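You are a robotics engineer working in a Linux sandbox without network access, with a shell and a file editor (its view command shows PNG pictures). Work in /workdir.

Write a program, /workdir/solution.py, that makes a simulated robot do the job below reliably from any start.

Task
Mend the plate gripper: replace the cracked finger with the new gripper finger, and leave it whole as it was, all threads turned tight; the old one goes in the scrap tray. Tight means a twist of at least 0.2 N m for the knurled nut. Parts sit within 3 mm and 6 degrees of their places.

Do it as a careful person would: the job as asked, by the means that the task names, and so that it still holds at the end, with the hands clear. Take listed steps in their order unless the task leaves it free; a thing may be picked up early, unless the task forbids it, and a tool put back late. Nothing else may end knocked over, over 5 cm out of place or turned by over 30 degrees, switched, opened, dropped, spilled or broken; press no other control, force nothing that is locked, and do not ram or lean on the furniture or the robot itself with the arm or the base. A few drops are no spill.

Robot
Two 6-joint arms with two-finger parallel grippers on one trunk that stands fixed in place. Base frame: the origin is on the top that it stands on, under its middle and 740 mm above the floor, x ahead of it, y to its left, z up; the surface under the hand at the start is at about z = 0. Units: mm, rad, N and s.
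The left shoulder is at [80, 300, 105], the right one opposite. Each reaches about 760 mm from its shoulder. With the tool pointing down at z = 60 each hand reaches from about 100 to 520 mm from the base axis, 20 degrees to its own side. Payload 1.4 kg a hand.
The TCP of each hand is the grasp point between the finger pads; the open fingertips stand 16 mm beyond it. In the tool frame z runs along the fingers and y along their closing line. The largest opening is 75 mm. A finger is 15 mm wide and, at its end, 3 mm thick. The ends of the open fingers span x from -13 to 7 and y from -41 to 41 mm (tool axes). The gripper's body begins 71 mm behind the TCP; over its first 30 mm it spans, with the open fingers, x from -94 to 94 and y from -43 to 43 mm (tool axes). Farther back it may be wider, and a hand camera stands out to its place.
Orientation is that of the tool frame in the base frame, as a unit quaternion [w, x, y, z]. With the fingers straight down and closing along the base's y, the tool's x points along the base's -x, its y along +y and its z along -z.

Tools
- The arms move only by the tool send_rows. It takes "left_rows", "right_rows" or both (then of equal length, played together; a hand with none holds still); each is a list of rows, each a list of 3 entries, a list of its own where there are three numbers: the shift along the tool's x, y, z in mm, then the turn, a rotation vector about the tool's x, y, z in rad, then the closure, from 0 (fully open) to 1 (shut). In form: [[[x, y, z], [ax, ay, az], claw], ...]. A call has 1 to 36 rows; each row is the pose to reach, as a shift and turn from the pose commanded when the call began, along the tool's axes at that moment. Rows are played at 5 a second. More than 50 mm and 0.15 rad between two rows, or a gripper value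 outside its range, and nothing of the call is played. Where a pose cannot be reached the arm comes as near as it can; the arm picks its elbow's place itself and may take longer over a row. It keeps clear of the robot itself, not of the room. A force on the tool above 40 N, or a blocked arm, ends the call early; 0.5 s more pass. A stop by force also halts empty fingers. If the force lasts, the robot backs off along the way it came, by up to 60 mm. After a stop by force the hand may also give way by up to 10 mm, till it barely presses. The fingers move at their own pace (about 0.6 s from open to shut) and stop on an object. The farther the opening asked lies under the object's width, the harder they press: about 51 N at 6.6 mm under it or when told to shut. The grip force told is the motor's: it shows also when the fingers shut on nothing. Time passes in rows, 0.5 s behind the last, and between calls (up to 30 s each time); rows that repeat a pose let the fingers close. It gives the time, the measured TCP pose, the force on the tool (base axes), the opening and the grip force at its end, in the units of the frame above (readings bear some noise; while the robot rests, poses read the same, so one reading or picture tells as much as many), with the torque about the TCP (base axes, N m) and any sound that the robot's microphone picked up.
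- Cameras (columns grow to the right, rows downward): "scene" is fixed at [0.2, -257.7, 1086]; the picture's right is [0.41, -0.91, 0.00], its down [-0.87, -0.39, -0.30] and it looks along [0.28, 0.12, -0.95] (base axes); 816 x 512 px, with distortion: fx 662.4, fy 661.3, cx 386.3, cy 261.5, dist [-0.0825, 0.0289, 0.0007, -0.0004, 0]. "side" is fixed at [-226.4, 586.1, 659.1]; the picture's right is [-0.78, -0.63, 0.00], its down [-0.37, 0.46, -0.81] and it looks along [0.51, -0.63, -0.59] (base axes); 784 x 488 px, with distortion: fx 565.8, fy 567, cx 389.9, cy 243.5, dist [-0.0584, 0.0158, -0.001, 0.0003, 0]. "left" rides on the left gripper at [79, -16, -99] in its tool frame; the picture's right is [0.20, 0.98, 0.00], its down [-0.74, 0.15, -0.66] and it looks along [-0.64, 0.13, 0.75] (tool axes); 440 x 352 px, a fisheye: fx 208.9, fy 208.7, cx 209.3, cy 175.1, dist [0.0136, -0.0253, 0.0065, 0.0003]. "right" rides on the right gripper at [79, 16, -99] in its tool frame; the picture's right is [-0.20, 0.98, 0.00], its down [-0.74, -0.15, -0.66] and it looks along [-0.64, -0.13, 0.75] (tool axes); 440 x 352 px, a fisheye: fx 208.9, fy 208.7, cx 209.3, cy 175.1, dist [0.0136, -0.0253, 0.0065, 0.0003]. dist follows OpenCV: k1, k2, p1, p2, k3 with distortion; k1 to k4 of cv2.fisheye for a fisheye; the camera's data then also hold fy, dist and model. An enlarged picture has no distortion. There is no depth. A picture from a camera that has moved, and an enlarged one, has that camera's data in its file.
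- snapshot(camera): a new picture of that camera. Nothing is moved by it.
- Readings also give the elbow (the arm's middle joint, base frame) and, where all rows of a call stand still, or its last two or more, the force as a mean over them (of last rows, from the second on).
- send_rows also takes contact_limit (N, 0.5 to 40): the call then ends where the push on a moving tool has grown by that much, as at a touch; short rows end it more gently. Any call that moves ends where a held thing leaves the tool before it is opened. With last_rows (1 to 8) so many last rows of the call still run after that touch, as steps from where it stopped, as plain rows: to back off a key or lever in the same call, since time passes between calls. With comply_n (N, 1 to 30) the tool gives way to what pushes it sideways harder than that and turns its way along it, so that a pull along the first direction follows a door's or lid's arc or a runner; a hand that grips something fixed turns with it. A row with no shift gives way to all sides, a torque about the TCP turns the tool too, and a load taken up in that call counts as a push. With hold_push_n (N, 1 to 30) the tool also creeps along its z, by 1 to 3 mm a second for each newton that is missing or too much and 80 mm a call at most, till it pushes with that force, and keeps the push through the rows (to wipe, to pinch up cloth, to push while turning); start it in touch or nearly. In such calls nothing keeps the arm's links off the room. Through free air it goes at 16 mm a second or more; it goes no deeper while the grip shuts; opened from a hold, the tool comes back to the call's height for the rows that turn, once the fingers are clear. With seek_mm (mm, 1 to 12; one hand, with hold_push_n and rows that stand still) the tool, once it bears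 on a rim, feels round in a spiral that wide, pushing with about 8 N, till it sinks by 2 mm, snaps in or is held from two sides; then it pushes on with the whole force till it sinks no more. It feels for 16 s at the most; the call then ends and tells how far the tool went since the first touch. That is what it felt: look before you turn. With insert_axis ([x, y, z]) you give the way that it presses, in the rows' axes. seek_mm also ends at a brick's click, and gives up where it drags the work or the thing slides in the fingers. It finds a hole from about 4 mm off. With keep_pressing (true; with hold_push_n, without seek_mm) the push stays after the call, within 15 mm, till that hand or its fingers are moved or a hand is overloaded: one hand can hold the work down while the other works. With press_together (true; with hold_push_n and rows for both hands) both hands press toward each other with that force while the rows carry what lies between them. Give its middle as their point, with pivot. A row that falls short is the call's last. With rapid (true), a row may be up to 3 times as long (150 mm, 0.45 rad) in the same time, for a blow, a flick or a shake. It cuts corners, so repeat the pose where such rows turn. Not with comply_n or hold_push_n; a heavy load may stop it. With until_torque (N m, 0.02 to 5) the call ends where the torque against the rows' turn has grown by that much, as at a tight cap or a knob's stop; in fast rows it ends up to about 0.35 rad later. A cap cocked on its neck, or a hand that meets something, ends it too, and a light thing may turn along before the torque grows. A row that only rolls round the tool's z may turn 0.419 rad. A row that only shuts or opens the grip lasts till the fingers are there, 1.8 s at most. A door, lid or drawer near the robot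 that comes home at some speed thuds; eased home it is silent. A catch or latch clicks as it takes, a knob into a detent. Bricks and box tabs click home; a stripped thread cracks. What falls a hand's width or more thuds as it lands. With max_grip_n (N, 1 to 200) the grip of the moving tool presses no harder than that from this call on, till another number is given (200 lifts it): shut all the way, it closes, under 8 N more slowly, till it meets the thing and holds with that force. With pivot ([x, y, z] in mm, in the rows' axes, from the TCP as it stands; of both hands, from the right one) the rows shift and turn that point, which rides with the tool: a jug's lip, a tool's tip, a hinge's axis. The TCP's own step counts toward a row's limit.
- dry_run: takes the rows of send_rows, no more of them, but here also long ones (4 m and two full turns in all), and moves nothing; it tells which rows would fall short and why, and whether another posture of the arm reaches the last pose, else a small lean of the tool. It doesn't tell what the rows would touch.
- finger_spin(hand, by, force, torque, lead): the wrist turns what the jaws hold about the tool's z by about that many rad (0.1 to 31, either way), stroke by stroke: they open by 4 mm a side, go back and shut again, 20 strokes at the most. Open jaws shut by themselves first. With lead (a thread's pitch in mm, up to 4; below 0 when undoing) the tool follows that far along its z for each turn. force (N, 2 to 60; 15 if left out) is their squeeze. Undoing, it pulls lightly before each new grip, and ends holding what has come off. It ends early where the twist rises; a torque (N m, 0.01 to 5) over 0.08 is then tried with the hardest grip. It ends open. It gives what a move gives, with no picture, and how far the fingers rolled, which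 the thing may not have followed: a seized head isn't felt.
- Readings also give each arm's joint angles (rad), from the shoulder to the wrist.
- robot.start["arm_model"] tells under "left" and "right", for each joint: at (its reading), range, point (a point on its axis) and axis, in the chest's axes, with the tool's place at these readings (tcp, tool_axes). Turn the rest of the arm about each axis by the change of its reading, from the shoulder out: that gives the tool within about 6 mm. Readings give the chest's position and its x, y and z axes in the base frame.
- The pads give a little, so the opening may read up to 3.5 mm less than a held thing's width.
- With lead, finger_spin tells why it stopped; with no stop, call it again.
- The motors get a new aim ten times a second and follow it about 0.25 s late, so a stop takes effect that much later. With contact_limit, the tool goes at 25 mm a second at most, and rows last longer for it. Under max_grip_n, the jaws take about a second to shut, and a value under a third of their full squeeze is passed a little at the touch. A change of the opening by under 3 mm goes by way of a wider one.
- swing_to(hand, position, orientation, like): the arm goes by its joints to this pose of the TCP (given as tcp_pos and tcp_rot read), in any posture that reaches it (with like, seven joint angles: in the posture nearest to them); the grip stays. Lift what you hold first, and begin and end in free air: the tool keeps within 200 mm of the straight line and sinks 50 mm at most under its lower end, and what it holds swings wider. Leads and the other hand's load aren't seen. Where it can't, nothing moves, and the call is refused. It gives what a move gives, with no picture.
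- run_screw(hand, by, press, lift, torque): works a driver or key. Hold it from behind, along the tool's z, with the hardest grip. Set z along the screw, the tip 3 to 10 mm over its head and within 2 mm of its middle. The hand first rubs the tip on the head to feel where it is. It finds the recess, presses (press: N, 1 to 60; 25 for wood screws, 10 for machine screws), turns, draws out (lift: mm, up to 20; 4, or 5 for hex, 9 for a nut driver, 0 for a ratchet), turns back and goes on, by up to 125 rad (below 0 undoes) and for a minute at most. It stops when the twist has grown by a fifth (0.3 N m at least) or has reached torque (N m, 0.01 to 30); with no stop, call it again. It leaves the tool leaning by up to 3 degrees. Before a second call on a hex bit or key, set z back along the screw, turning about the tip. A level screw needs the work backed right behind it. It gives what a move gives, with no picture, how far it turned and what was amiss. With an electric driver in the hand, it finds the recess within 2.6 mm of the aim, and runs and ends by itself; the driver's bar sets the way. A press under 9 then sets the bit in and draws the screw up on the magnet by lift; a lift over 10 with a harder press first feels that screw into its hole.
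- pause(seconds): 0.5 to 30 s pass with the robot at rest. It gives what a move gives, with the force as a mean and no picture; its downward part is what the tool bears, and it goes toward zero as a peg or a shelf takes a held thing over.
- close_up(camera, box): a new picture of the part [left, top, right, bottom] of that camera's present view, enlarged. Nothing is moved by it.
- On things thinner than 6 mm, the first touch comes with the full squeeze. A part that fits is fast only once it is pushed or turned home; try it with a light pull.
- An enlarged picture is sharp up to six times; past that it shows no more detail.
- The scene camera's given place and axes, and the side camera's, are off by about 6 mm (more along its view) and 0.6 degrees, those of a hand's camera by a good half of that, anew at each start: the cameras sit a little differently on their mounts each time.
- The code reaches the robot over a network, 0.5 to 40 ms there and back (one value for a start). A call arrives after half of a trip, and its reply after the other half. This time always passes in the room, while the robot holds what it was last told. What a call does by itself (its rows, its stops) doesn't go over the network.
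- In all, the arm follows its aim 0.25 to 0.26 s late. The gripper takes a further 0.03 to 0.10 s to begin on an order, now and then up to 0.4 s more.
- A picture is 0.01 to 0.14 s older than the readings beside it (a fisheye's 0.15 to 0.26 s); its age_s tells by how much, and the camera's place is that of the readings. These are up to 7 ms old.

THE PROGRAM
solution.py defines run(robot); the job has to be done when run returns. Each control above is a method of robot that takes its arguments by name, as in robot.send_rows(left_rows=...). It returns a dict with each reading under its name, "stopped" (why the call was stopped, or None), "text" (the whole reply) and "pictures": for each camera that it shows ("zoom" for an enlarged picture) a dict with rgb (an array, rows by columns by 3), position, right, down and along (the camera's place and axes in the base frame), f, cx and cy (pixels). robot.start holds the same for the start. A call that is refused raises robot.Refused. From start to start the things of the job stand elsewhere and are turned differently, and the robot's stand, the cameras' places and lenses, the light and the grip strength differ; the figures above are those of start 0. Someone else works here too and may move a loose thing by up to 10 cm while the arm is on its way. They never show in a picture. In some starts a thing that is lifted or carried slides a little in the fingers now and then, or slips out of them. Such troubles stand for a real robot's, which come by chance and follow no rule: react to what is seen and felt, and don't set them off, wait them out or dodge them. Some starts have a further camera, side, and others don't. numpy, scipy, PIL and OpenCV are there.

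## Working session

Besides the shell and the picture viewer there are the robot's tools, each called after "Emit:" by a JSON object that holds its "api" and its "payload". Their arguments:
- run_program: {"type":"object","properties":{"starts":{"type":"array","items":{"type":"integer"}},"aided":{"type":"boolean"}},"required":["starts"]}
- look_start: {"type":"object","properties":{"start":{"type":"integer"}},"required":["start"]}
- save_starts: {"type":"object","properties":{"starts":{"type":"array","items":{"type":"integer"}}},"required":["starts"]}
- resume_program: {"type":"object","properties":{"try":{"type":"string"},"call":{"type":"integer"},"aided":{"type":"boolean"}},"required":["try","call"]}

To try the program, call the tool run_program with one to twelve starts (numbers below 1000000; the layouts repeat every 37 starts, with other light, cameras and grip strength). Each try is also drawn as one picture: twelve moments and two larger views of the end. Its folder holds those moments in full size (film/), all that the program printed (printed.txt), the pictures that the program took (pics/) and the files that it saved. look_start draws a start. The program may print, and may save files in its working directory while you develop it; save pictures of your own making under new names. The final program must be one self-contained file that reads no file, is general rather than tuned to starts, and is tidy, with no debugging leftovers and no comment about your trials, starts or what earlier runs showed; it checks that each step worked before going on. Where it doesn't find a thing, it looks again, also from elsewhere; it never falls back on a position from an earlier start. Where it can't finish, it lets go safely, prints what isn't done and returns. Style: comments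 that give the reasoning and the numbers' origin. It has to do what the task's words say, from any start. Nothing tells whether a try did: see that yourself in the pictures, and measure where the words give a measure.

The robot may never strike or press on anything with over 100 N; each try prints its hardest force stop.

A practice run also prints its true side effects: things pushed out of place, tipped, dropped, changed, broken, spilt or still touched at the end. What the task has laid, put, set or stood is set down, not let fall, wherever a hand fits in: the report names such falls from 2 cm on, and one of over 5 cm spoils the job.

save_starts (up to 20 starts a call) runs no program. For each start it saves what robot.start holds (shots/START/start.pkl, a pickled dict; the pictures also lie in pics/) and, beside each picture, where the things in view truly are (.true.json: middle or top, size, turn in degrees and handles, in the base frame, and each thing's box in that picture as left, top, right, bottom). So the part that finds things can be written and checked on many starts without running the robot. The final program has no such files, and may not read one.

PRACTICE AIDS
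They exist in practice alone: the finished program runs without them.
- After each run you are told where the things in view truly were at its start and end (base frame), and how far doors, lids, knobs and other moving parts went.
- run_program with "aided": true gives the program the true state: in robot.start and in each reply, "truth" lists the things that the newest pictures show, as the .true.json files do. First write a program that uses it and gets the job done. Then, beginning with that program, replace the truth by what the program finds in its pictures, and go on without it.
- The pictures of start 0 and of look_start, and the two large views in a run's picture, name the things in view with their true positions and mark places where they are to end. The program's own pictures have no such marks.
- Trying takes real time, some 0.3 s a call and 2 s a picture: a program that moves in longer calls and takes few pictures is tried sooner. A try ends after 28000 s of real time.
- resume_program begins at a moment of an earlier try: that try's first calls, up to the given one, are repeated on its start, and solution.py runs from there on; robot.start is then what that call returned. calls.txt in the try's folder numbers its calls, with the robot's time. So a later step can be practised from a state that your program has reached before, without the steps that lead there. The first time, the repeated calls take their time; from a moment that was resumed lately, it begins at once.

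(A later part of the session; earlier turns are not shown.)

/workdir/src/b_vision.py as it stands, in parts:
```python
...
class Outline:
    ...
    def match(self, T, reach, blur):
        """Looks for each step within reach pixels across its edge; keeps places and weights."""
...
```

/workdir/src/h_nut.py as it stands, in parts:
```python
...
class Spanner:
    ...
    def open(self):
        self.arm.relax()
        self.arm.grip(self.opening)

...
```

View /tmp/m1.png

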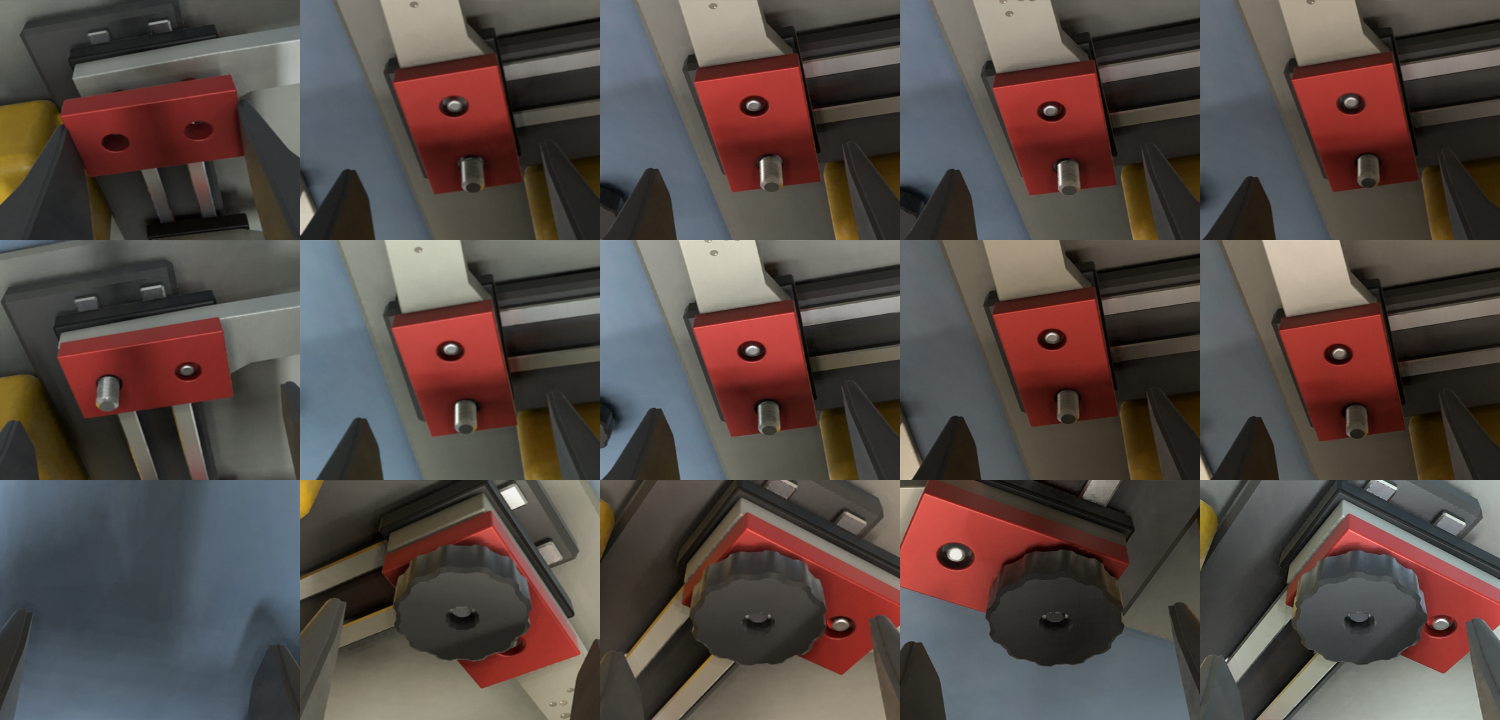

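```bash
cd /workdir && cat > w/t68.py <<'EOF'
import re,glob,collections,numpy as np
S=collections.defaultdict(list)
for f in sorted(glob.glob('/workdir/runs/04[3-9]*/trace.txt')+glob.glob('/workdir/runs/051*/trace.txt')):
    last=None
    for l in open(f):
        m=re.match(r'\s+fit(\d+) \[(\d+)\] (\w+) (.*?) ?(\d\.\d\d)/(\d+)',l)
        if not m: continue
        key=(m[3],m[4]); e=[float(m[5]),f.split('/')[-2][:3]+'_'+f.split('/')[-2][9:],m[1]]
        if last and last[0]==(key,m[2]) and m[3] in('measure','locate'):
            if e[0]>S[key][-1][0]: S[key][-1]=e
        else: S[key].append(e)
        last=((key,m[2]),)
for k,v in sorted(S.items()):
    v.sort(); print(k,len(v),'p5/50 %.2f %.2f'%tuple(np.percentile([x[0] for x in v],[5,50])),' '.join('%.2f'%x[0] for x in v[:22]))
EOF
python3 w/t68.py
```

```text
('calibrate_eye', '') 65 p5/50 0.91 0.97 0.81 0.90 0.90 0.91 0.93 0.93 0.93 0.94 0.94 0.95 0.95 0.95 0.95 0.95 0.95 0.95 0.95 0.96 0.96 0.96 0.96 0.96
('confirm', 'clamp') 9 p5/50 0.27 0.98 0.23 0.33 0.84 0.85 0.98 0.99 0.99 1.00 1.00
('confirm', 'cracked finger') 19 p5/50 0.92 0.96 0.91 0.92 0.93 0.93 0.94 0.94 0.94 0.94 0.94 0.96 0.97 0.97 0.97 0.97 0.98 0.98 0.98 0.98 0.98
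('confirm', 'knurled nut') 14 p5/50 0.20 0.58 0.08 0.27 0.27 0.37 0.37 0.44 0.53 0.64 0.66 0.67 0.69 0.73 0.77 0.77
('confirm', 'leaflet') 24 p5/50 0.92 1.00 0.85 0.92 0.95 0.96 0.96 0.98 0.99 1.00 1.00 1.00 1.00 1.00 1.00 1.00 1.00 1.00 1.00 1.00 1.00 1.00 1.00 1.00
('confirm', 'new finger') 9 p5/50 0.66 0.87 0.60 0.76 0.80 0.83 0.87 0.87 0.96 0.98 0.98
('confirm', 'scrap tray') 24 p5/50 0.65 0.77 0.61 0.65 0.66 0.68 0.68 0.70 0.73 0.73 0.75 0.75 0.76 0.76 0.78 0.78 0.80 0.80 0.80 0.81 0.82 0.84 0.85 0.88
('confirm', 'spares rest') 24 p5/50 0.83 0.97 0.80 0.83 0.83 0.86 0.91 0.92 0.93 0.95 0.95 0.95 0.96 0.97 0.97 0.98 0.98 0.99 0.99 1.00 1.00 1.00 1.00 1.00
('hunt', 'clamp') 8 p5/50 0.00 0.30 0.00 0.01 0.16 0.26 0.33 0.84 0.98 0.99
('hunt', 'knurled nut') 14 p5/50 0.14 0.24 0.06 0.19 0.21 0.22 0.22 0.22 0.23 0.25 0.27 0.31 0.32 0.66 0.70 0.71
('hunt', 'leaflet') 66 p5/50 0.87 0.99 0.36 0.38 0.80 0.87 0.87 0.88 0.88 0.89 0.92 0.92 0.92 0.92 0.93 0.93 0.94 0.95 0.95 0.95 0.96 0.96 0.96 0.96
('hunt', 'new finger') 65 p5/50 0.55 0.87 0.27 0.49 0.51 0.54 0.59 0.65 0.65 0.67 0.68 0.68 0.70 0.71 0.71 0.72 0.72 0.73 0.75 0.75 0.75 0.75 0.75 0.76
('hunt', 'plate gripper') 63 p5/50 0.75 0.79 0.72 0.72 0.73 0.75 0.76 0.76 0.76 0.76 0.76 0.76 0.76 0.76 0.77 0.77 0.77 0.77 0.78 0.79 0.79 0.79 0.79 0.79
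('hunt', 'scrap tray') 64 p5/50 0.59 0.70 0.16 0.55 0.57 0.59 0.60 0.61 0.61 0.62 0.62 0.63 0.64 0.64 0.65 0.65 0.66 0.66 0.66 0.66 0.66 0.67 0.67 0.67
('hunt', 'spares rest') 63 p5/50 0.66 0.78 0.64 0.66 0.66 0.66 0.67 0.67 0.68 0.69 0.69 0.69 0.70 0.70 0.70 0.72 0.72 0.72 0.72 0.72 0.73 0.73 0.73 0.73
('locate', '') 4199 p5/50 0.60 0.79 0.39 0.39 0.40 0.41 0.41 0.43 0.44 0.45 0.45 0.46 0.46 0.47 0.47 0.48 0.48 0.48 0.49 0.49 0.50 0.50 0.50 0.50
('measure', 'clamp') 3709 p5/50 0.76 0.88 0.05 0.06 0.06 0.56 0.56 0.58 0.58 0.58 0.59 0.59 0.59 0.60 0.61 0.62 0.62 0.63 0.63 0.64 0.64 0.64 0.64 0.65
('measure', 'cracked finger') 60 p5/50 0.71 0.82 0.64 0.69 0.70 0.71 0.71 0.72 0.73 0.73 0.74 0.74 0.74 0.75 0.75 0.76 0.76 0.77 0.77 0.77 0.77 0.78 0.79 0.79
('measure', 'knurled nut') 306 p5/50 0.57 0.68 0.02 0.48 0.48 0.49 0.49 0.51 0.52 0.53 0.55 0.56 0.56 0.56 0.57 0.57 0.57 0.57 0.57 0.58 0.58 0.58 0.58 0.58
('measure', 'new finger') 123 p5/50 0.77 0.88 0.71 0.72 0.73 0.75 0.77 0.77 0.77 0.77 0.77 0.78 0.79 0.79 0.79 0.80 0.80 0.80 0.80 0.80 0.80 0.80 0.81 0.81
('measure', 'other knurled nut') 22 p5/50 0.61 0.68 0.60 0.61 0.62 0.64 0.64 0.64 0.64 0.66 0.66 0.67 0.67 0.68 0.68 0.68 0.70 0.71 0.71 0.72 0.76 0.78 0.80 0.81
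('measure', 'scrap tray') 14 p5/50 0.56 0.65 0.53 0.57 0.60 0.62 0.62 0.62 0.64 0.66 0.69 0.71 0.71 0.72 0.74 0.75
```

```bash
cd /workdir && cat > w/t69.py <<'EOF'
import re,glob,collections,numpy as np
S=collections.defaultdict(list)
for f in sorted(glob.glob('/workdir/runs/0[34][0-9]*/trace.txt')+glob.glob('/workdir/runs/051*/trace.txt')):
    if int(f.split('/')[-2][:3])<38: continue
    step=None; cur={}
    for l in open(f):
        m=re.match(r'> (\w+)',l)
        if m: step=m[1] if m[1] in('undo_nut','do_up_nut','check_other_nut') else None
        m=re.match(r'\s+fit(\d+) \[(\d+)\] (\w+) (.*?) ?(\d\.\d\d)/(\d+)',l)
        if m and step:
            if m[3]=='locate': cur[(step,m[2])]=max(cur.get((step,m[2]),0),float(m[5]))
            if m[3]=='measure': step=None
    for (s,c),v in cur.items(): S[s].append((v,f.split('/')[-2],c))
for k,v in S.items():
    v.sort(); print(k,len(v),np.percentile([x[0] for x in v],[5,50]),v[:6])
EOF
python3 w/t69.py; grep -n "expect(" src/*.py | cut -c1-120; sed -n 1,200p src/a_geom.py | grep -n -A3 "^def \(raised\|backed\|flat\|moved\)"
```

```text
undo_nut 258 [0.62 0.76] [(0.58, '046_start159', '24'), (0.59, '045_start188', '19'), (0.59, '046_start188', '19'), (0.59, '047_start157', '24'), (0.6, '047_start159', '24'), (0.6, '047_start188', '19')]
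do_up_nut 72 [0.6555 0.69  ] [(0.62, '044_start141', '310'), (0.63, '040_start58', '286'), (0.63, '044_start141', '313'), (0.65, '040_start58', '289'), (0.66, '040_start43', '308'), (0.66, '040_start43', '311')]
check_other_nut 48 [0.7235 0.8   ] [(0.69, '040_start58', '400'), (0.71, '044_start134', '440'), (0.72, '044_start133', '406'), (0.73, '040_start55', '413'), (0.73, '040_start73', '410'), (0.74, '040_start73', '413')]
src/g_hands.py:8:    def expect(self, arm, thing):
src/g_hands.py:38:            self.expect(arm, part)
src/g_hands.py:99:        self.expect(arm, part)
src/g_hands.py:202:        self.expect(arm, part)
src/h_nut.py:54:        self.handler.expect(self.arm, self.nut)
src/i_job.py:35:        self.expect(arm, self.tray)
src/i_job.py:48:        self.expect(arm, part)
src/i_job.py:56:        self.expect(spanner.arm, self.nut)
47:def flat(x, y, z, yaw=0.0):
48-    """The pose of a thing that lies level."""
49-    return pose((x, y, z), turn([0, 0, yaw]))
50-
--
67:def moved(T, step):
68-    """The inverse of gap."""
69-    return pose(T[:3, 3] + step[:3], turn(step[3:]) @ T[:3, :3])
70-
--
79:def raised(T, height):
80-    return pose((0, 0, height)) @ T
81-
82-
--
104:def backed(tool, distance):
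105-    return tool @ pose((0, 0, -distance))
106-
107-
```

```bash
cd /workdir && wc -l src/*.py solution.py && md5sum solution.py && cat src/e_eyes.py
```

```text
   117 src/a_geom.py
   285 src/b_vision.py
   147 src/c_models.py
   237 src/d_arm.py
   385 src/e_eyes.py
   206 src/f_plan.py
   207 src/g_hands.py
   149 src/h_nut.py
   142 src/i_job.py
  1875 solution.py
  3750 total
e529b7dacef26b631a7531482e57bd55  solution.py


# ---------------------------------------------------------------- looking

def spots(view, camera, colour, size):
    """The pixels round which a patch of that colour, about size mm wide, is likeliest.
    Light and glare change how far a colour lies from the table's, but hardly in which direction."""
    uv = view.pixels(apply(inv(camera), TABLE_GRID))
    columns, rows = uv[view.shows(uv)].astype(int).T
    way = tone(colour, 0.75) - tone(TABLE, 0.75)  # brightness counts less than hue
    seen = (tone(view.rgb, 0.75) - tone(np.median(view.rgb[rows, columns], axis=0), 0.75)) / norm(way)
    along = seen @ unit(way)
    like = np.maximum(np.minimum(along, 1) - norm(seen - along[..., None] * unit(way), axis=-1), 0)
    return peaks(like, size * view.f / camera[2, 3])


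def peaks(picture, size):
    soft = cv2.GaussianBlur(picture, (0, 0), max(0.8, size / 3), borderType=cv2.BORDER_CONSTANT)
    width = 2 * int(max(size / 2, 4)) + 1
    rows, columns = np.nonzero((soft >= cv2.dilate(soft, np.ones((width, width)))) & (soft > 0.03))
    return np.c_[columns, rows][np.argsort(-soft[rows, columns])]


def on_level(view, camera, uv, height):
    """Where the ray of a pixel meets a level plane; camera is the camera's true pose."""
    ray = camera[:3, :3] @ view.rays(uv)[0]
    return camera[:3, 3] + ray * (height - camera[2, 3]) / min(ray[2], -1e-3)


def convincing(fit, thing, share):
    """Does a fit have the thing's colours, that share of its outline, and more than a scrap of it in sight?"""
    return fit.hued and fit.share > share and fit.count > len(thing.shape.points) / 12


# The part of the table that the arms can work on.
TABLE_GRID = np.array([[x, y, 0] for x in range(80, 561, 20) for y in range(-480, 481, 20)], float)
CHANGE = 0.08   # in log colour; the scene's grain makes less than that
JAW_ROOM = 18   # 9 mm a side allow for the arm's errors away from the plate gripper
TIGHT_ROOM = 8  # will do for a part that the hand's camera has just measured


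class Thing:
    """A shape with its pose in the base frame, or in the tool's while a hand holds it.
    margin is the room to leave for what is not known of its place."""

    def __init__(self, name, solids, spacing, margin=0.0, glossy=False):
        self.name, self.solids, self.shape, self.margin = name, solids, Shape(solids, spacing, glossy), margin
        self.T, self.holder = None, None

    def where(self):
        return self.T if self.holder is None else self.holder.tool() @ self.T

    def centre(self):
        return apply(self.where(), self.shape.middle)


class Part(Thing):
    """A thing that belongs at pose seat on the plate gripper. It can lie on the table with any of the rolls
    about its x axis, the right way up first. It is held at one of the points holds, with the TCP at one of the
    heights above that, and with one of the yaws; the best of each come first."""

    def __init__(self, name, solids, colour, seat, rolls, holds, heights, yaws):
        super().__init__(name, solids, 2.0, glossy=True)
        self.colour, self.seat, self.holds, self.heights, self.yaws = colour, seat, holds, heights, yaws
        self.stances = [self.lying(roll) for roll in rolls]
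        self.first_place = None  # where its middle was in the first picture of the whole bench
        self.misses = 0          # how often in a row a hand has failed to pick it up
        self.unscrewed = 0.0     # of a nut: how far above its seat it is, by the count of its turns

    def lying(self, roll):
        """Its pose with that roll, on the ground, about the origin."""
        rolled = apply(nudge([0, 0, 0, roll, 0, 0]), self.shape.corners)
        return nudge(np.r_[-(rolled.max(0) + rolled.min(0))[:2] / 2, -rolled[:, 2].min(), roll, 0, 0])

    def stance(self):
        """The stance nearest to its present pose."""
        return max(self.stances, key=lambda stance: stance[2, :3] @ self.where()[2, :3])

    def grips(self):
        """The tool's poses on it, in groups that are equally good; after a miss another hold comes first.
        A leaning tool reaches farther out and nearer to the arm's base. A part that lies aslant may be
        taken upright all the same, and rolls straight in the jaws."""
        square, actual = roll_of(self.stance()), roll_of(self.where())
        aslant = abs(wrapped(actual - square))
        rolls = [square] if aslant < 0.1 else [actual] if aslant < 0.35 else [square, actual]
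        return [[nudge([*hold, -roll, 0, 0]) @ downward((0, 0, height), yaw, lean) for yaw in yaws]
                for hold in np.roll(self.holds, -self.misses, 0) for yaws in self.yaws
                for lean in (0, 0.25, -0.25, 0.5, -0.5) for height in self.heights for roll in rolls]

    def width(self, grip):
        """What the jaws, which are 15 mm wide, hold at that grip."""
        points = apply(inv(grip), self.shape.points)
        return np.ptp(points[np.abs(points[:, 0]) < 7.5, 1])


class Bench:
    """What is known of the things on the table, and the ways of finding out more."""

    def __init__(self, robot):
        self.robot = robot
        self.arms = [Arm(robot, "right"), Arm(robot, "left")]
        self.unit = Thing("plate gripper", unit_solids(), 3.0)
        self.rest = Thing("spares rest", rest_solids(), 3.0, 1)
        self.tray = Thing("scrap tray", tray_solids(), 4.0, 2)
        self.leaflet = Thing("leaflet", leaflet_solids(), 10.0, 15)
        self.fixtures = Thing("robot", robot_solids(), 50.0, 10)
        self.fixtures.T = np.eye(4)
        # The jaws' tips are 14 mm beyond the TCP: they stay 4.5 mm above the nut's underside and 2 mm
        # above the clamp's. A finger is best held at its centre of mass, and deep in the jaws where there
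        # is room below it.
        quarter, ends = np.pi / 2, (0, np.pi)
        self.nut, self.other_nut = [
            Part(name, nut_solids(), KNOB[0], flat(0, y, NUT_SEAT), (0, quarter, np.pi), [(0, 0, 9)], [NUT_GRIP - 9],
                 [np.arange(12) * np.pi / 6]) for name, y in (("knurled nut", 0), ("other knurled nut", SPAN))]
        self.clamp = Part("clamp", clamp_solids(), RED[0], flat(0, 0, CLAMP_SEAT), (0, quarter),
                          [(PIN / 2, 0, CLAMP_THICK / 2)], [11.3], [ends, (quarter, -quarter)])
        holds = [(x, y, FINGER_THICK / 2) for x, y in ((-57.5, -2), (-70, -2), (-48, -2), (-88, -1.5), (HEAD, 0))]
        self.old, self.new = [
            Part(name, finger_solids(body, pad), body[0], flat(0, 0, FINGER_SEAT), (0, quarter, -quarter, np.pi),
                 holds, [3, 10.8], [ends])
            for name, body, pad in (("cracked finger", STEEL, BROWN), ("new finger", WHITE, BLUE))]
        self.parts = [self.nut, self.clamp, self.old, self.new]
        self.things = [self.unit, self.other_nut, self.fixtures, self.leaflet, self.tray, self.rest] + self.parts
        self.missing = set()  # the things that were not where they were thought to be
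        self.scene = View(robot.start["pictures"]["scene"])
        self.overhead = self.scene.pose  # the scene camera's true pose
        self.first_scene = self.scene    # what later pictures are compared with

    def seat(self, part):
        return self.unit.T @ part.seat

    def on_stud(self, T):
        return norm((T - self.unit.T)[:2, 3]) < 5 and FINGER_SEAT - 5 < T[2, 3] < STUD_TOP + 5

    def seated(self, part, height=0.0):
        """Is it on its stud and its pin, and down to that height? The nut is round, so its yaw doesn't count."""
        off = twist(inv(raised(self.seat(part), height)) @ part.where())
        return norm(off[:2]) < 2.5 and off[2] < 2 and (tilt(part.where()) if part is self.nut else norm(off[3:])) < 0.07

    def standing(self, besides=None):
        return [t for t in self.things if t.T is not None and not t.holder and t is not besides]

    def around(self, camera, subject, arm=None):
        """What may hide the subject or lie behind it, in the axes of an arm's camera or the scene's."""
        back = inv(camera)
        others = [(t.shape, back @ t.where()) for t in self.things
                  if t.T is not None and t not in (subject, self.fixtures)]
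        if arm:
            return others + [(Shape(jaw_solids(arm.opening) + PALM, 500), inv(arm.eye))]
        return others + [(Shape(a.solids(), 500), back) for a in self.arms]

    def picture(self, camera):
        return View(self.robot.snapshot(camera=camera)["pictures"][camera])

    def enlarged(self, points, arm=None, grain=0.67):
        """An enlarged picture of some points, given in the axes of an arm's camera or the scene's, with
        pixels grain mm wide. Finer ones would only show what the solids leave out, such as the nut's knurls."""
        lens = arm.lens if arm else self.scene
        size, uv = np.array(lens.rgb.shape[1::-1]), lens.pixels(points)
        low = np.clip(uv.min(0) - 20, 0, size - 70)
        box = np.r_[low, np.clip(uv.max(0) + 20, low + 70, size)].astype(int).tolist()
        picture = self.robot.close_up(camera=arm.side if arm else "scene", box=box)["pictures"]["zoom"]
        return View(picture, points[:, 2].mean() / grain)

    # -- with the scene camera

    def hunt(self, thing, shape, point, stances, reach):
        """The best fit of a shape within reach mm of a point, at any yaw. A stance is its pose about that point."""
        back = inv(self.overhead)
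        radius = norm(apply(stances[0], shape.corners)[:, :2], axis=1).max()
        view = self.enlarged(apply(back, point + lathe(0, 0, (radius + reach / 2, 0))))
        n = int(np.pi * radius * view.f / (4.5 * norm(apply(back, point)))) + 1  # its ends are within 4.5 px of a guess
        guesses = [back @ flat(*point, 2 * np.pi * k / n) @ stance for stance in stances for k in range(n)]
        # The camera's given place is off by about 8 mm and 0.01 rad until the plate gripper has been seen.
        spread = [20, 20, 8, 0.01, 0.01, 0.2] if thing is self.unit else [20, 20, 2, 0.01, 0.01, 0.2]
        return best_fit(view, shape, guesses, back @ pose(point), reach, spread,
                        self.around(self.overhead, thing), self.overhead[2, :3])

    def search(self, thing, colour, size, mark, reach, shape=None):
        """Finds a thing that stands on the table by a patch of colour, size mm wide, at its point mark."""
        view = self.picture("scene")
        parts = [part.shape for part in self.parts]  # they may lie on it
        others = [other for other in self.around(self.overhead, thing) if other[0] not in parts]
        best, tried = None, 0
        for uv in spots(view, self.overhead, colour, size):
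            point = on_level(view, self.overhead, uv, mark[2])
            patch = view.rays(uv + lattice(2, 1) * size / 5 * view.f / self.overhead[2, 3])
            hidden = np.isfinite(cast(others, patch, self.overhead[2, :3])[0]).mean()
            if hidden > 0.75 or norm((TABLE_GRID - point)[:, :2], axis=1).min() > 150:
                continue
            fit, tried = self.hunt(thing, shape or thing.shape, point, [pose(-np.array(mark))], reach), tried + 1
            # The thing itself shows over half of its outline, and anything else under a third or only a scrap.
            if fit and fit.share > 0.42 and fit.count > 50 and (best is None or fit.worth > best.worth):
                best = fit
            if tried == 10 or best and best.share > 0.6:
                break
        if best:
            thing.T = self.rested(thing, self.overhead @ best.T)
            if thing is self.unit:
                self.overhead = thing.T @ inv(best.T)
        return best is not None

    def find_unit(self):
        whole = self.unit.solids + [(apply(part.seat, corners), colours) for part in (
            self.old, self.clamp, self.nut, self.other_nut) for corners, colours in part.solids]
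        return self.search(self.unit, YELLOW[0], 80, (72, SPAN / 2, 62), 30, Shape(whole, 10))

    def find_leaflet(self):
        return self.search(self.leaflet, PAPER, 250, (-20, 0, 135), 150)

    def find_tray(self):
        return self.search(self.tray, RED[0], 110, (0, 0, 15), 40)

    def find_rest(self):
        return self.search(self.rest, WHITE[0], 60, (0, 0, 5), 45)

    def find_spare(self):
        """The new finger belongs on the rest's rails; if it isn't there, the bench round it is searched."""
        if not self.find_rest():
            return False
        self.new.first_place = self.rest.T[:3, 3] + [0, 0, REST_TOP]
        fit = self.hunt(self.new, self.new.shape, self.new.first_place, self.new.stances[:1], 10)
        if fit and fit.share > 0.4:
            self.new.T = self.overhead @ fit.T
            return True
        return self.find_part(self.new, raised(self.rest.T, REST_TOP) @ self.new.stances[0])

    def rested(self, part, T, may_roll=True):
        """Where a part comes to lie that is let down at pose T: its middle sinks as low as it can."""
        if part not in self.parts:
            return flat(*T[:2, 3], 0, heading(T))
        if self.on_stud(T) and T[2, 2] > 0.9:
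            return T
        middle, points = apply(T, part.shape.middle), apply(T, part.shape.points)
        aside, level = points[:, :2] - middle[:2], turn([0, 0, heading(T)])
        # Seen from far above, and 2 mm within its outline, lest it is hung on something that it lies next to.
        above = pose((*middle[:2], 1e4))
        rays = unit(np.c_[aside - 2 * unit(aside), np.full(len(points), -1e4)])
        under = [(t.shape, inv(above) @ t.T) for t in self.standing(part) if t is not self.fixtures]
        ground = np.maximum(1e4 + cast(under, rays, np.array([0, 0, 1]))[0] * rays[:, 2], 0)
        lifts = np.c_[np.ones(len(points)), aside @ level[:2, :2]]  # of each point, by a rise and by two slopes
        rise, along, across = linprog([1, 0, 0], -lifts, points[:, 2] - ground,
                                      bounds=[(None, None), (-0.6, 0.6), (-0.6 * may_roll, 0.6 * may_roll)]).x
        return pose(middle + [0, 0, rise], turn(level @ np.arctan([across, -along, 0]))) @ pose(-middle) @ T

    def tumbled(self, part, T):
        """The ways in which a part may lie along the line of pose T, also leaning on something next to it."""
        x, y, _ = apply(T, part.shape.middle)
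        leans = (0, 0.5, -0.5) if self.room(apply(T, part.shape.points), part) < 10 else (0,)
        return [self.rested(part, flat(x, y, 0, heading(T) + yaw) @ part.lying(roll_of(stance) + lean), lean == 0)
                for yaw in (0, np.pi) for stance in part.stances for lean in leans]

    def confirm(self, thing, guesses, slant=0.02):
        """The best fit of a thing in the scene's picture, within 12 mm of one of some poses."""
        back = inv(self.overhead)
        frame = back @ flat(*apply(guesses[0], thing.shape.middle), heading(guesses[0]))
        view = self.enlarged(np.vstack([apply(back @ T, thing.shape.corners) for T in guesses]))
        fit = best_fit(view, thing.shape, [back @ T for T in guesses], frame, 12, [8, 8, 2, slant, slant / 2, 0.1],
                       self.around(self.overhead, thing), self.overhead[2, :3], most=10)
        return fit if fit and convincing(fit, thing, 0.5) else None

    def mistaken(self, part, fit, change):
        """Does a fit show something else: a known part, or what has been there from the start?"""
        middle = apply(fit.T, part.shape.middle)
        known = [other.centre() for other in self.standing(part) if other in self.parts] + [self.other_nut.centre()]
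        uv = self.scene.pixels(apply(fit.T, np.vstack(part.shape.cores))).astype(np.float32)
        same = np.median(cv2.remap(change, uv[:, :1], uv[:, 1:], cv2.INTER_LINEAR)) < CHANGE
        return (norm(np.cross(apply(inv(self.overhead), known), unit(middle)), axis=1).min() < 7
                or same and norm(apply(self.overhead, middle) - part.first_place) > 60)

    def clues(self, part, near, view, change):
        """Points where the scene has changed or shows a part's colour, the nearest to a point first."""
        size = np.ptp(part.shape.corners[:, 0]) / 2
        uv = np.vstack([peaks(np.minimum(change, 0.5) - CHANGE, size * view.f / self.overhead[2, 3]),
                        spots(view, self.overhead, part.colour, size)])
        points, origin = [near], self.overhead[:3, 3]
        if len(uv):
            depth = cast(self.around(self.overhead, part), view.rays(uv), self.overhead[2, :3])[0]
            rays = view.rays(uv) @ self.overhead[:3, :3].T
            seen = origin + rays * np.minimum(depth, -origin[2] / rays[:, 2])[:, None]
            for point in sorted(seen[seen[:, 2] < 80], key=lambda point: norm(point - near)):
                if norm((np.array(points) - point)[:, :2], axis=1).min() > size / 2:
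                    points.append(point)
        return points[:12]

    def find_part(self, part, last):
        """Finds a part that was last at that pose: it may have fallen or been moved."""
        seated = norm((last - self.unit.T)[:2, 3]) < 30 and self.confirm(part, [self.seat(part)])
        found = [(seated.worth, seated)] if seated else []
        view = self.picture("scene")
        change = norm(tone(view.rgb, 0) - tone(self.first_scene.rgb, 0), axis=-1)
        for point in self.clues(part, apply(last, part.shape.middle), view, change):
            if any(fit.share > 0.75 for _, fit in found):
                break
            level = self.rested(part, flat(*point, heading(last)) @ part.stances[0])
            point = np.r_[point[:2], apply(level, part.shape.middle)[2] - part.shape.middle[2]]
            fit = self.hunt(part, part.shape, point, part.stances, 10 + np.ptp(part.shape.corners[:, 0]) / 4)
            if not fit or fit.share < 0.3:
                continue
            if convincing(fit, part, 0.75) and not self.mistaken(part, fit, change):
                found.append((0.6 * fit.worth, fit))
            # How it can lie depends on where it is, which each round tells better; so each is trusted more.
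            for slant, trust in ((0.15, 0.75), (0.04, 0.95)):
                closer = self.confirm(part, self.tumbled(part, self.overhead @ fit.T), slant)
                if closer and not self.mistaken(part, closer, change):
                    fit = closer
                    found.append((trust * fit.worth, fit))
        if found:
            part.T = self.overhead @ max(found, key=lambda entry: entry[0])[1].T
            # The clamp's two ends look alike; it has hardly turned by more than a quarter.
            if part is self.clamp and part.T[2, 2] > 0.8 and part.T[:3, 0] @ last[:3, 0] < 0:
                part.T = part.T @ flat(PIN, 0, 0, np.pi)
        return bool(found)

    # -- with a hand's camera

    def calibrate_eye(self, arm):
        """Finds the hand camera's place on its mount from the outline of the open jaws."""
        given = inv(arm.eye)
        view = self.enlarged(apply(given, [[0, -45, -25], [0, 45, -25], [-30, 0, 0], [30, 0, 20]]), arm, 0.5)
        jaws, palm = Shape(jaw_solids(75), 2), [(Shape(PALM, 500), given)]
        # It is off by about 2 mm across its view and 5 mm along it, which is 4 % of the jaws' distance.
        guess = slide(Outline(view, jaws, given, palm, -given[:3, 2]), given, 0.08, scales=np.arange(0.85, 1.16, 0.03))
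        fit = Fit([view], jaws, guess, given, [2.5, 2.5, 6] + [0.006] * 3, np.eye(4), palm, -given[:3, 2])
        if fit.share > 0.75:  # one jaw alone would give a half
            arm.eye = inv(fit.T)
        return fit.share > 0.75

    def locate(self, arm, close_views):
        """Corrects the arm's pose by the plate gripper, which is screwed down and level."""
        camera = arm.camera()
        prior = inv(camera) @ self.unit.T
        others, up = self.around(camera, self.unit, arm), prior[:3, 2]
        if len(Outline(arm.lens, self.unit.shape, prior, others, up).points) < 200:
            return False
        view = self.picture(arm.side)
        outline = Outline(view, self.unit.shape, prior, others, up)
        # An arm's readings are up to 6 degrees off at first, and under 2 once it has seen the unit.
        searches = [(0.04,)] * arm.calibrated + [(0.16, (-0.08, 0, 0.08), (0.93, 1, 1.07))]
        for search in searches:
            fit = Fit([view] + close_views, self.unit.shape, slide(outline, prior, *search), prior,
                      [20] * 3 + [0.1] * 3, prior, others, up)
            if fit.share > 0.55:
                tool = self.unit.T @ inv(fit.T) @ inv(arm.eye)
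                G = adjoint(pose(-tool[:3, 3]) @ self.unit.T)
                arm.learn(tool, G @ inv(fit.info + np.eye(6) * 1e-3) @ G.T + np.diag([0.1] * 3 + [0.001] * 3) ** 2)
                return True
        return False

    def measure(self, arm, thing, view):
        """Fits a thing to the hand's picture, near where it is thought to lie or to be held."""
        camera = arm.camera()
        T, prior = inv(camera) @ thing.where(), None
        # The picture tells little of a small part's distance, so what is known besides has to fix that.
        if thing.holder:  # it may have slid a little along the pads or pivoted between them
            frame, prior = inv(arm.eye) @ nudge([0, 0, 0, np.pi / 2, 0, 0]), inv(arm.eye) @ thing.held
            spread = [3, 1, 1, 0.03, 0.03, 0.03] if thing is self.nut else [3, 1.5, 1.5, 0.04, 0.04, 0.15]
        elif self.on_stud(thing.T):
            frame, prior, spread = T, T, [0.6, 0.6, 4, 0.03, 0.03, 0.05]
        else:
            frame, spread = inv(camera) @ pose(thing.centre()), [8, 8, 1, 0.02, 0.02, 0.15]
        step = 3 / norm(np.ptp(thing.shape.corners, axis=0) / 2)  # moves its ends by 3 mm
        turns = [0] if thing is self.nut else range(-4, 5)
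        guesses = [frame @ flat(0, 0, 0, k * step) @ inv(frame) @ T for k in turns]
        others, up = self.around(camera, thing, arm), camera[2, :3]
        fit = best_fit(view, thing.shape, guesses, frame, 12, spread, others, up, prior)
        if thing in self.parts and not (fit and fit.share > (0.45 if thing is self.nut else 0.8)):
            # It may have slid or tumbled farther. That is believed where it fits the picture much better.
            free = best_fit(view, thing.shape, guesses, frame, 12, [10] * 3 + [0.2] * 3, others, up)
            if free and free.hued and (not fit or free.share > fit.share + 0.12 and free.count > fit.count):
                fit, thing.held = free, arm.eye @ free.T
        # Half of a finger fits its own mirror image. The nut's knurls and the tray's rim spoil some of their edges.
        if not (fit and fit.hued and fit.share > (0.45 if thing in (self.nut, self.tray) else 0.57)):
            return False
        thing.T = (arm.eye if thing.holder else camera) @ fit.T
        return True

    def look(self, arm, thing=None):
        """Sets an arm, and a thing, right by the hand's camera; tells whether that or else the unit was seen."""
        arm.read(self.robot.pause(seconds=0.5))  # the arm creeps on by up to 2 mm after a move
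        if not thing:
            return self.locate(arm, [])
        view = self.enlarged(apply(inv(arm.camera()) @ thing.where(), thing.shape.corners), arm, 0.5 + thing.margin / 3)
        self.locate(arm, [view])
        return self.measure(arm, thing, view)
```

```bash
cd /workdir && cat src/g_hands.py
```

```text
# ---------------------------------------------------------------- handling parts

class Handler(Planner):
    """Takes parts up, carries them and puts them down or on, looking before and after each move."""

    def expect(self, arm, thing):
        if not self.look(arm, thing):
            raise Lost(thing)

    def take(self, arm, part, grip):
        """Notes that the shut jaws hold a part. They have drawn it to their middle, and rolled it square
        to the nearest faces that are as far apart as they are."""
        hold = min(part.holds, key=lambda hold: norm(hold - grip[:3, 3]))
        part.T, part.holder = inv(arm.tool()) @ part.T, arm
        part.T[1, 3] -= apply(part.T, hold)[1]
        askew = wrapped(4 * np.arctan2(grip[2, 1], grip[1, 1])) / 4
        if part is not self.nut and abs(grip[0, 1]) < 0.5 and abs(askew) > 0.1:
            rolled = [part.T @ nudge([*hold, roll, 0, 0]) @ pose(-np.array(hold))
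                      for roll in (askew, askew - np.sign(askew) * np.pi / 2)]
            part.T = min(rolled, key=lambda T: abs(part.width(inv(T)) - arm.opening))
        part.held, arm.load, arm.held_width = part.T, part, arm.opening

    def let_go(self, arm, jaw_room=JAW_ROOM):
        part = arm.load
        part.T, part.holder, arm.load = part.where(), None, None
        arm.relax()
        arm.grip(arm.opening + jaw_room)

    def reach_for(self, arm, part, grip):
        """Brings the open jaws down round a part, as far as they get; gives the pose that they were meant for."""
        self.use(arm)
        arm.grip(part.width(grip) + (JAW_ROOM if self.serves(arm, part, grip, part.T) else TIGHT_ROOM))
        self.travel(arm, backed(part.T @ grip, HOVER))
        upward = part.T[:3, 2]
        for _ in range(3):
            self.expect(arm, part)
            if norm(part.T[:3, 2] - upward) > 0.17:  # it lies otherwise than the grip was chosen for
                raise Lost()
            above = backed(part.T @ grip, HOVER - 8)
            aside = norm(twist(inv(above) @ arm.tool())[:2])
            arm.go(above)
            if aside < 4:  # else the picture was taken too far aside to trust
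                break
        if arm.go(part.T @ grip, 40):
            raise Lost(part)
        return part.T @ grip

    def grasp(self, arm, part, grip):
        goal, opening = self.reach_for(arm, part, grip), arm.opening
        if arm.height() > goal[2, 3] + 6:  # a jaw has landed on something
            raise Lost(part)
        arm.settle(goal, 1.0)
        # Where only the jaws' tips can hold it, they feel for the table; they must not bear on it as they shut.
        if apply(goal, arm.hull(opening))[:, 2].min() < 3.5 and not arm.pressing:
            arm.go(raised(goal, -3), 20)
        if arm.pressing:
            arm.relax()
        arm.grip(0)
        if not CLAMP_THICK - PAD_GIVE < arm.opening < part.width(grip) + PAD_GIVE:  # no part is thinner than the clamp
            arm.grip(opening)
            raise Lost(part)
        self.take(arm, part, grip)

    def pick(self, arm, part, grip):
        self.grasp(arm, part, grip)
        arm.go(raised(arm.tool(), self.lift_off(part.where()) + 3), 30)
        self.look(arm, part)

    def shift(self, part):
        """Slides a part away from something low that it lies against. A jaw may stand on that, and pinch its top."""
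        arm, grip = next((option for height in (2, 5) for option in self.options(part) if self.serves(
            option[0], part, option[1], raised(part.T, height), TIGHT_ROOM)), (None, None))
        if arm is None:
            raise Trouble("no hand gets at the %s" % part.name)
        goal, opening = self.reach_for(arm, part, grip), arm.opening
        points = apply(part.T, part.shape.points)
        ways = lathe(0, 0, (25, 0), sides=12)
        way = max(ways, key=lambda way: sum(self.room(points + k * way, part) for k in (1, 2)))
        arm.grip(0)
        arm.go(pose(way) @ goal, 25)
        arm.relax()
        arm.grip(opening)
        part.T = pose(way) @ part.T
        raise Lost(part)

    def lay(self, arm, part, goal, end=None):
        """Sets the held part down on a level surface, from where it may tip on to pose end."""
        self.travel(arm, raised(goal @ inv(part.T), 22))
        self.look(arm, part)
        tool = goal @ inv(part.T)
        tips = apply(tool, arm.hull(arm.opening))[:, 2].min()
        # Aimed 3 mm too low, which is about 3 N on this soft arm, so that it surely touches.
        arm.go(raised(tool, max(apply(goal, part.shape.corners)[:, 2].min() - tips, 0) - 3), 30, hold=2)
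        self.let_go(arm, JAW_ROOM * (1 if end is None else 2))
        part.T = goal if end is None else end
        arm.go(backed(tool, HOVER))
        self.expect(arm, part)

    def lower(self, arm, part, seat, top, aim, enough):
        """Lowers the held part over a pin whose top is at that height; tells whether it got under enough.
        A pin's chamfer catches 1.8 mm, and the gears' play may leave the hand farther off than that. The arm
        is too soft to slide a part about on the pin, but for its wrist, so it lifts it and aims anew by the picture."""
        allowance = np.zeros(6)
        for attempt in range(7):
            for height in [top + 3, aim][attempt == 0:]:
                arm.go(moved(raised(seat, height - seat[2, 3]), allowance) @ inv(part.T), 20)
            if attempt:
                arm.rock(0.06)  # moves the part by 3 mm to each side
            self.look(arm, part)
            at = part.where()
            if at[2, 3] < enough:
                return True
            if -3.5 < at[2, 3] - top < 9:  # it stands on the pin, which tells its distance from the camera
                ray = at[:3, 3] - arm.camera()[:3, 3]
                at = pose(ray * (np.clip(at[2, 3], top, top + 1) - at[2, 3]) / ray[2]) @ at
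                part.T = part.held = inv(arm.tool()) @ at
            allowance = np.clip(allowance + 0.7 * gap(at, seat) * [1, 1, 0, 0, 0, 1], -4, 4)
        return False

    def insert(self, arm, part, seat):
        """Lowers the held part over the stud, by the sight of both in one picture; tells whether it went on."""
        def above_stud(height):
            return raised(seat, STUD_TOP + height - seat[2, 3]) @ inv(part.T)

        self.travel(arm, above_stud(14))
        for height in (5, 3):
            if not (self.look(arm, part) or self.look(arm, part)):
                return False
            arm.go(above_stud(height), 20)
        # The soft arm presses with 1 to 4 N for each mm that it is aimed too low. The nut stops on its thread.
        if self.lower(arm, part, seat, STUD_TOP, STUD_TOP - 7, STUD_TOP - 3.5) and (
                part is self.nut or self.lower(arm, part, seat, PIN_TOP, seat[2, 3] - 3, seat[2, 3] + 4.5)):
            return True
        arm.go(above_stud(10), 30)
        return False

    def bring(self, part, goals, float_by):
        """Gets a part into a hand that can take it to one of the goals; gives the arm and that goal."""
        for _ in range(5):
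            try:
                if part.misses % 3 == 2 and not self.on_stud(part.T):
                    self.shift(part)
                arm, grip, goal, final = self.plan(part, goals, float_by)
                if not part.holder:
                    self.pick(arm, part, grip)
            finally:
                part.misses = 0 if part.holder else part.misses + 1
            if norm(twist(grip @ part.T)[3:]) > 0.2:  # it has rolled or pivoted in the jaws, so the plan may not hold
                continue
            if final:
                return arm, goal
            self.lay(arm, part, goal)
        raise Trouble("no way was found to carry the %s" % part.name)

    def set_aside(self, part, suits=lambda T: True, choice=300):
        arm, goal = self.bring(part, list(islice(filter(suits, self.free_places(part, part.centre())), choice)), FLOAT)
        self.lay(arm, part, goal)

    def tip_over(self, part):
        """Gives a part a quarter turn towards the right way up: it is set down tilted past its balance.
        That is at 0.5 rad for a finger on its edge, and at 0.9 and 1.0 for the nut on its side and on its head."""
        roll, stance = roll_of(part.stance()), part.stance()
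        way, angle = -np.sign(roll), 0.95 if abs(roll) < 2 else 1.2
        places = [T @ inv(stance) for T in islice(self.free_places(part, part.centre()), 300)]
        arm, goal = self.bring(part, [T @ part.lying(roll + way * angle) for T in places], FLOAT)
        self.lay(arm, part, goal, goal @ inv(part.lying(roll + way * angle)) @ part.lying(roll + way * np.pi / 2))

    def turn_over(self, part):
        """Turns a finger over like a page. Held by its head, it is swung till it points down and 0.25 rad beyond.
        Then its tip is set on the table, which pivots it on in the jaws while the head comes down."""
        length, steep, stance = HEAD - TIP, np.pi / 2 - 0.25, part.stance()
        # The tool leans back to take it, so that it needn't lean as far forward. It pivots 12 mm beyond the TCP.
        grip = backed(nudge([HEAD, 0, FINGER_THICK / 2, roll_of(stance), 0, 0]) @ downward((0, 0, 0), 0, -0.5), 12)
        angles = steep * np.linspace(1, 0, 25) ** 1.5  # slower towards the table, which the tips stay just above
        descent = [backed(downward((TIP + length * np.cos(a), 0, length * np.sin(a) + np.interp(a, [0, 0.3], [8, 2])),
                                   np.pi, np.interp(a, [0, 0.95], [0.3, np.pi - steep - 0.5])), 12) for a in angles]

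        def takers(T):
            return [arm for arm in self.arms if self.serves(arm, part, grip, T)]

        if not (self.on_table(part) and takers(part.T)):
            errors = [flat(x, y, 0, x * y / 1000) for x in (10, -10) for y in (10, -10)]  # in laying it down
            return self.set_aside(part, lambda T: all(takers(T @ error) for error in errors), 100)
        arm, opening = takers(part.T)[0], part.width(grip) + JAW_ROOM
        ends = (T @ inv(stance) @ part.stances[0] for T in self.free_places(part, part.centre()))
        end = next((T for T in ends if all(self.clear(arm, T @ tool, opening, part) for tool in descent[::3])), None)
        if end is None:
            raise Trouble("there is no room to turn the %s over" % part.name)
        self.pick(arm, part, grip)
        self.travel(arm, raised(end @ descent[0], 20))
        arm.go(end @ descent[0], 30)
        arm.send([], 3, max_grip_n=12)  # enough to carry it, and under 1 N at its tip pivots it
        try:
            arm.follow(arm.through([end @ tool for tool in descent]), 2)
            self.let_go(arm)
        finally:
            arm.send([], 1, max_grip_n=200)
        part.T = end
        arm.go(backed(arm.tool(), HOVER))
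        self.expect(arm, part)

    def right(self, part):
        """One step towards getting a part the right way up."""
        upside_down = abs(roll_of(part.stance())) > 2
        self.turn_over(part) if upside_down and part is not self.nut else self.tip_over(part)
```

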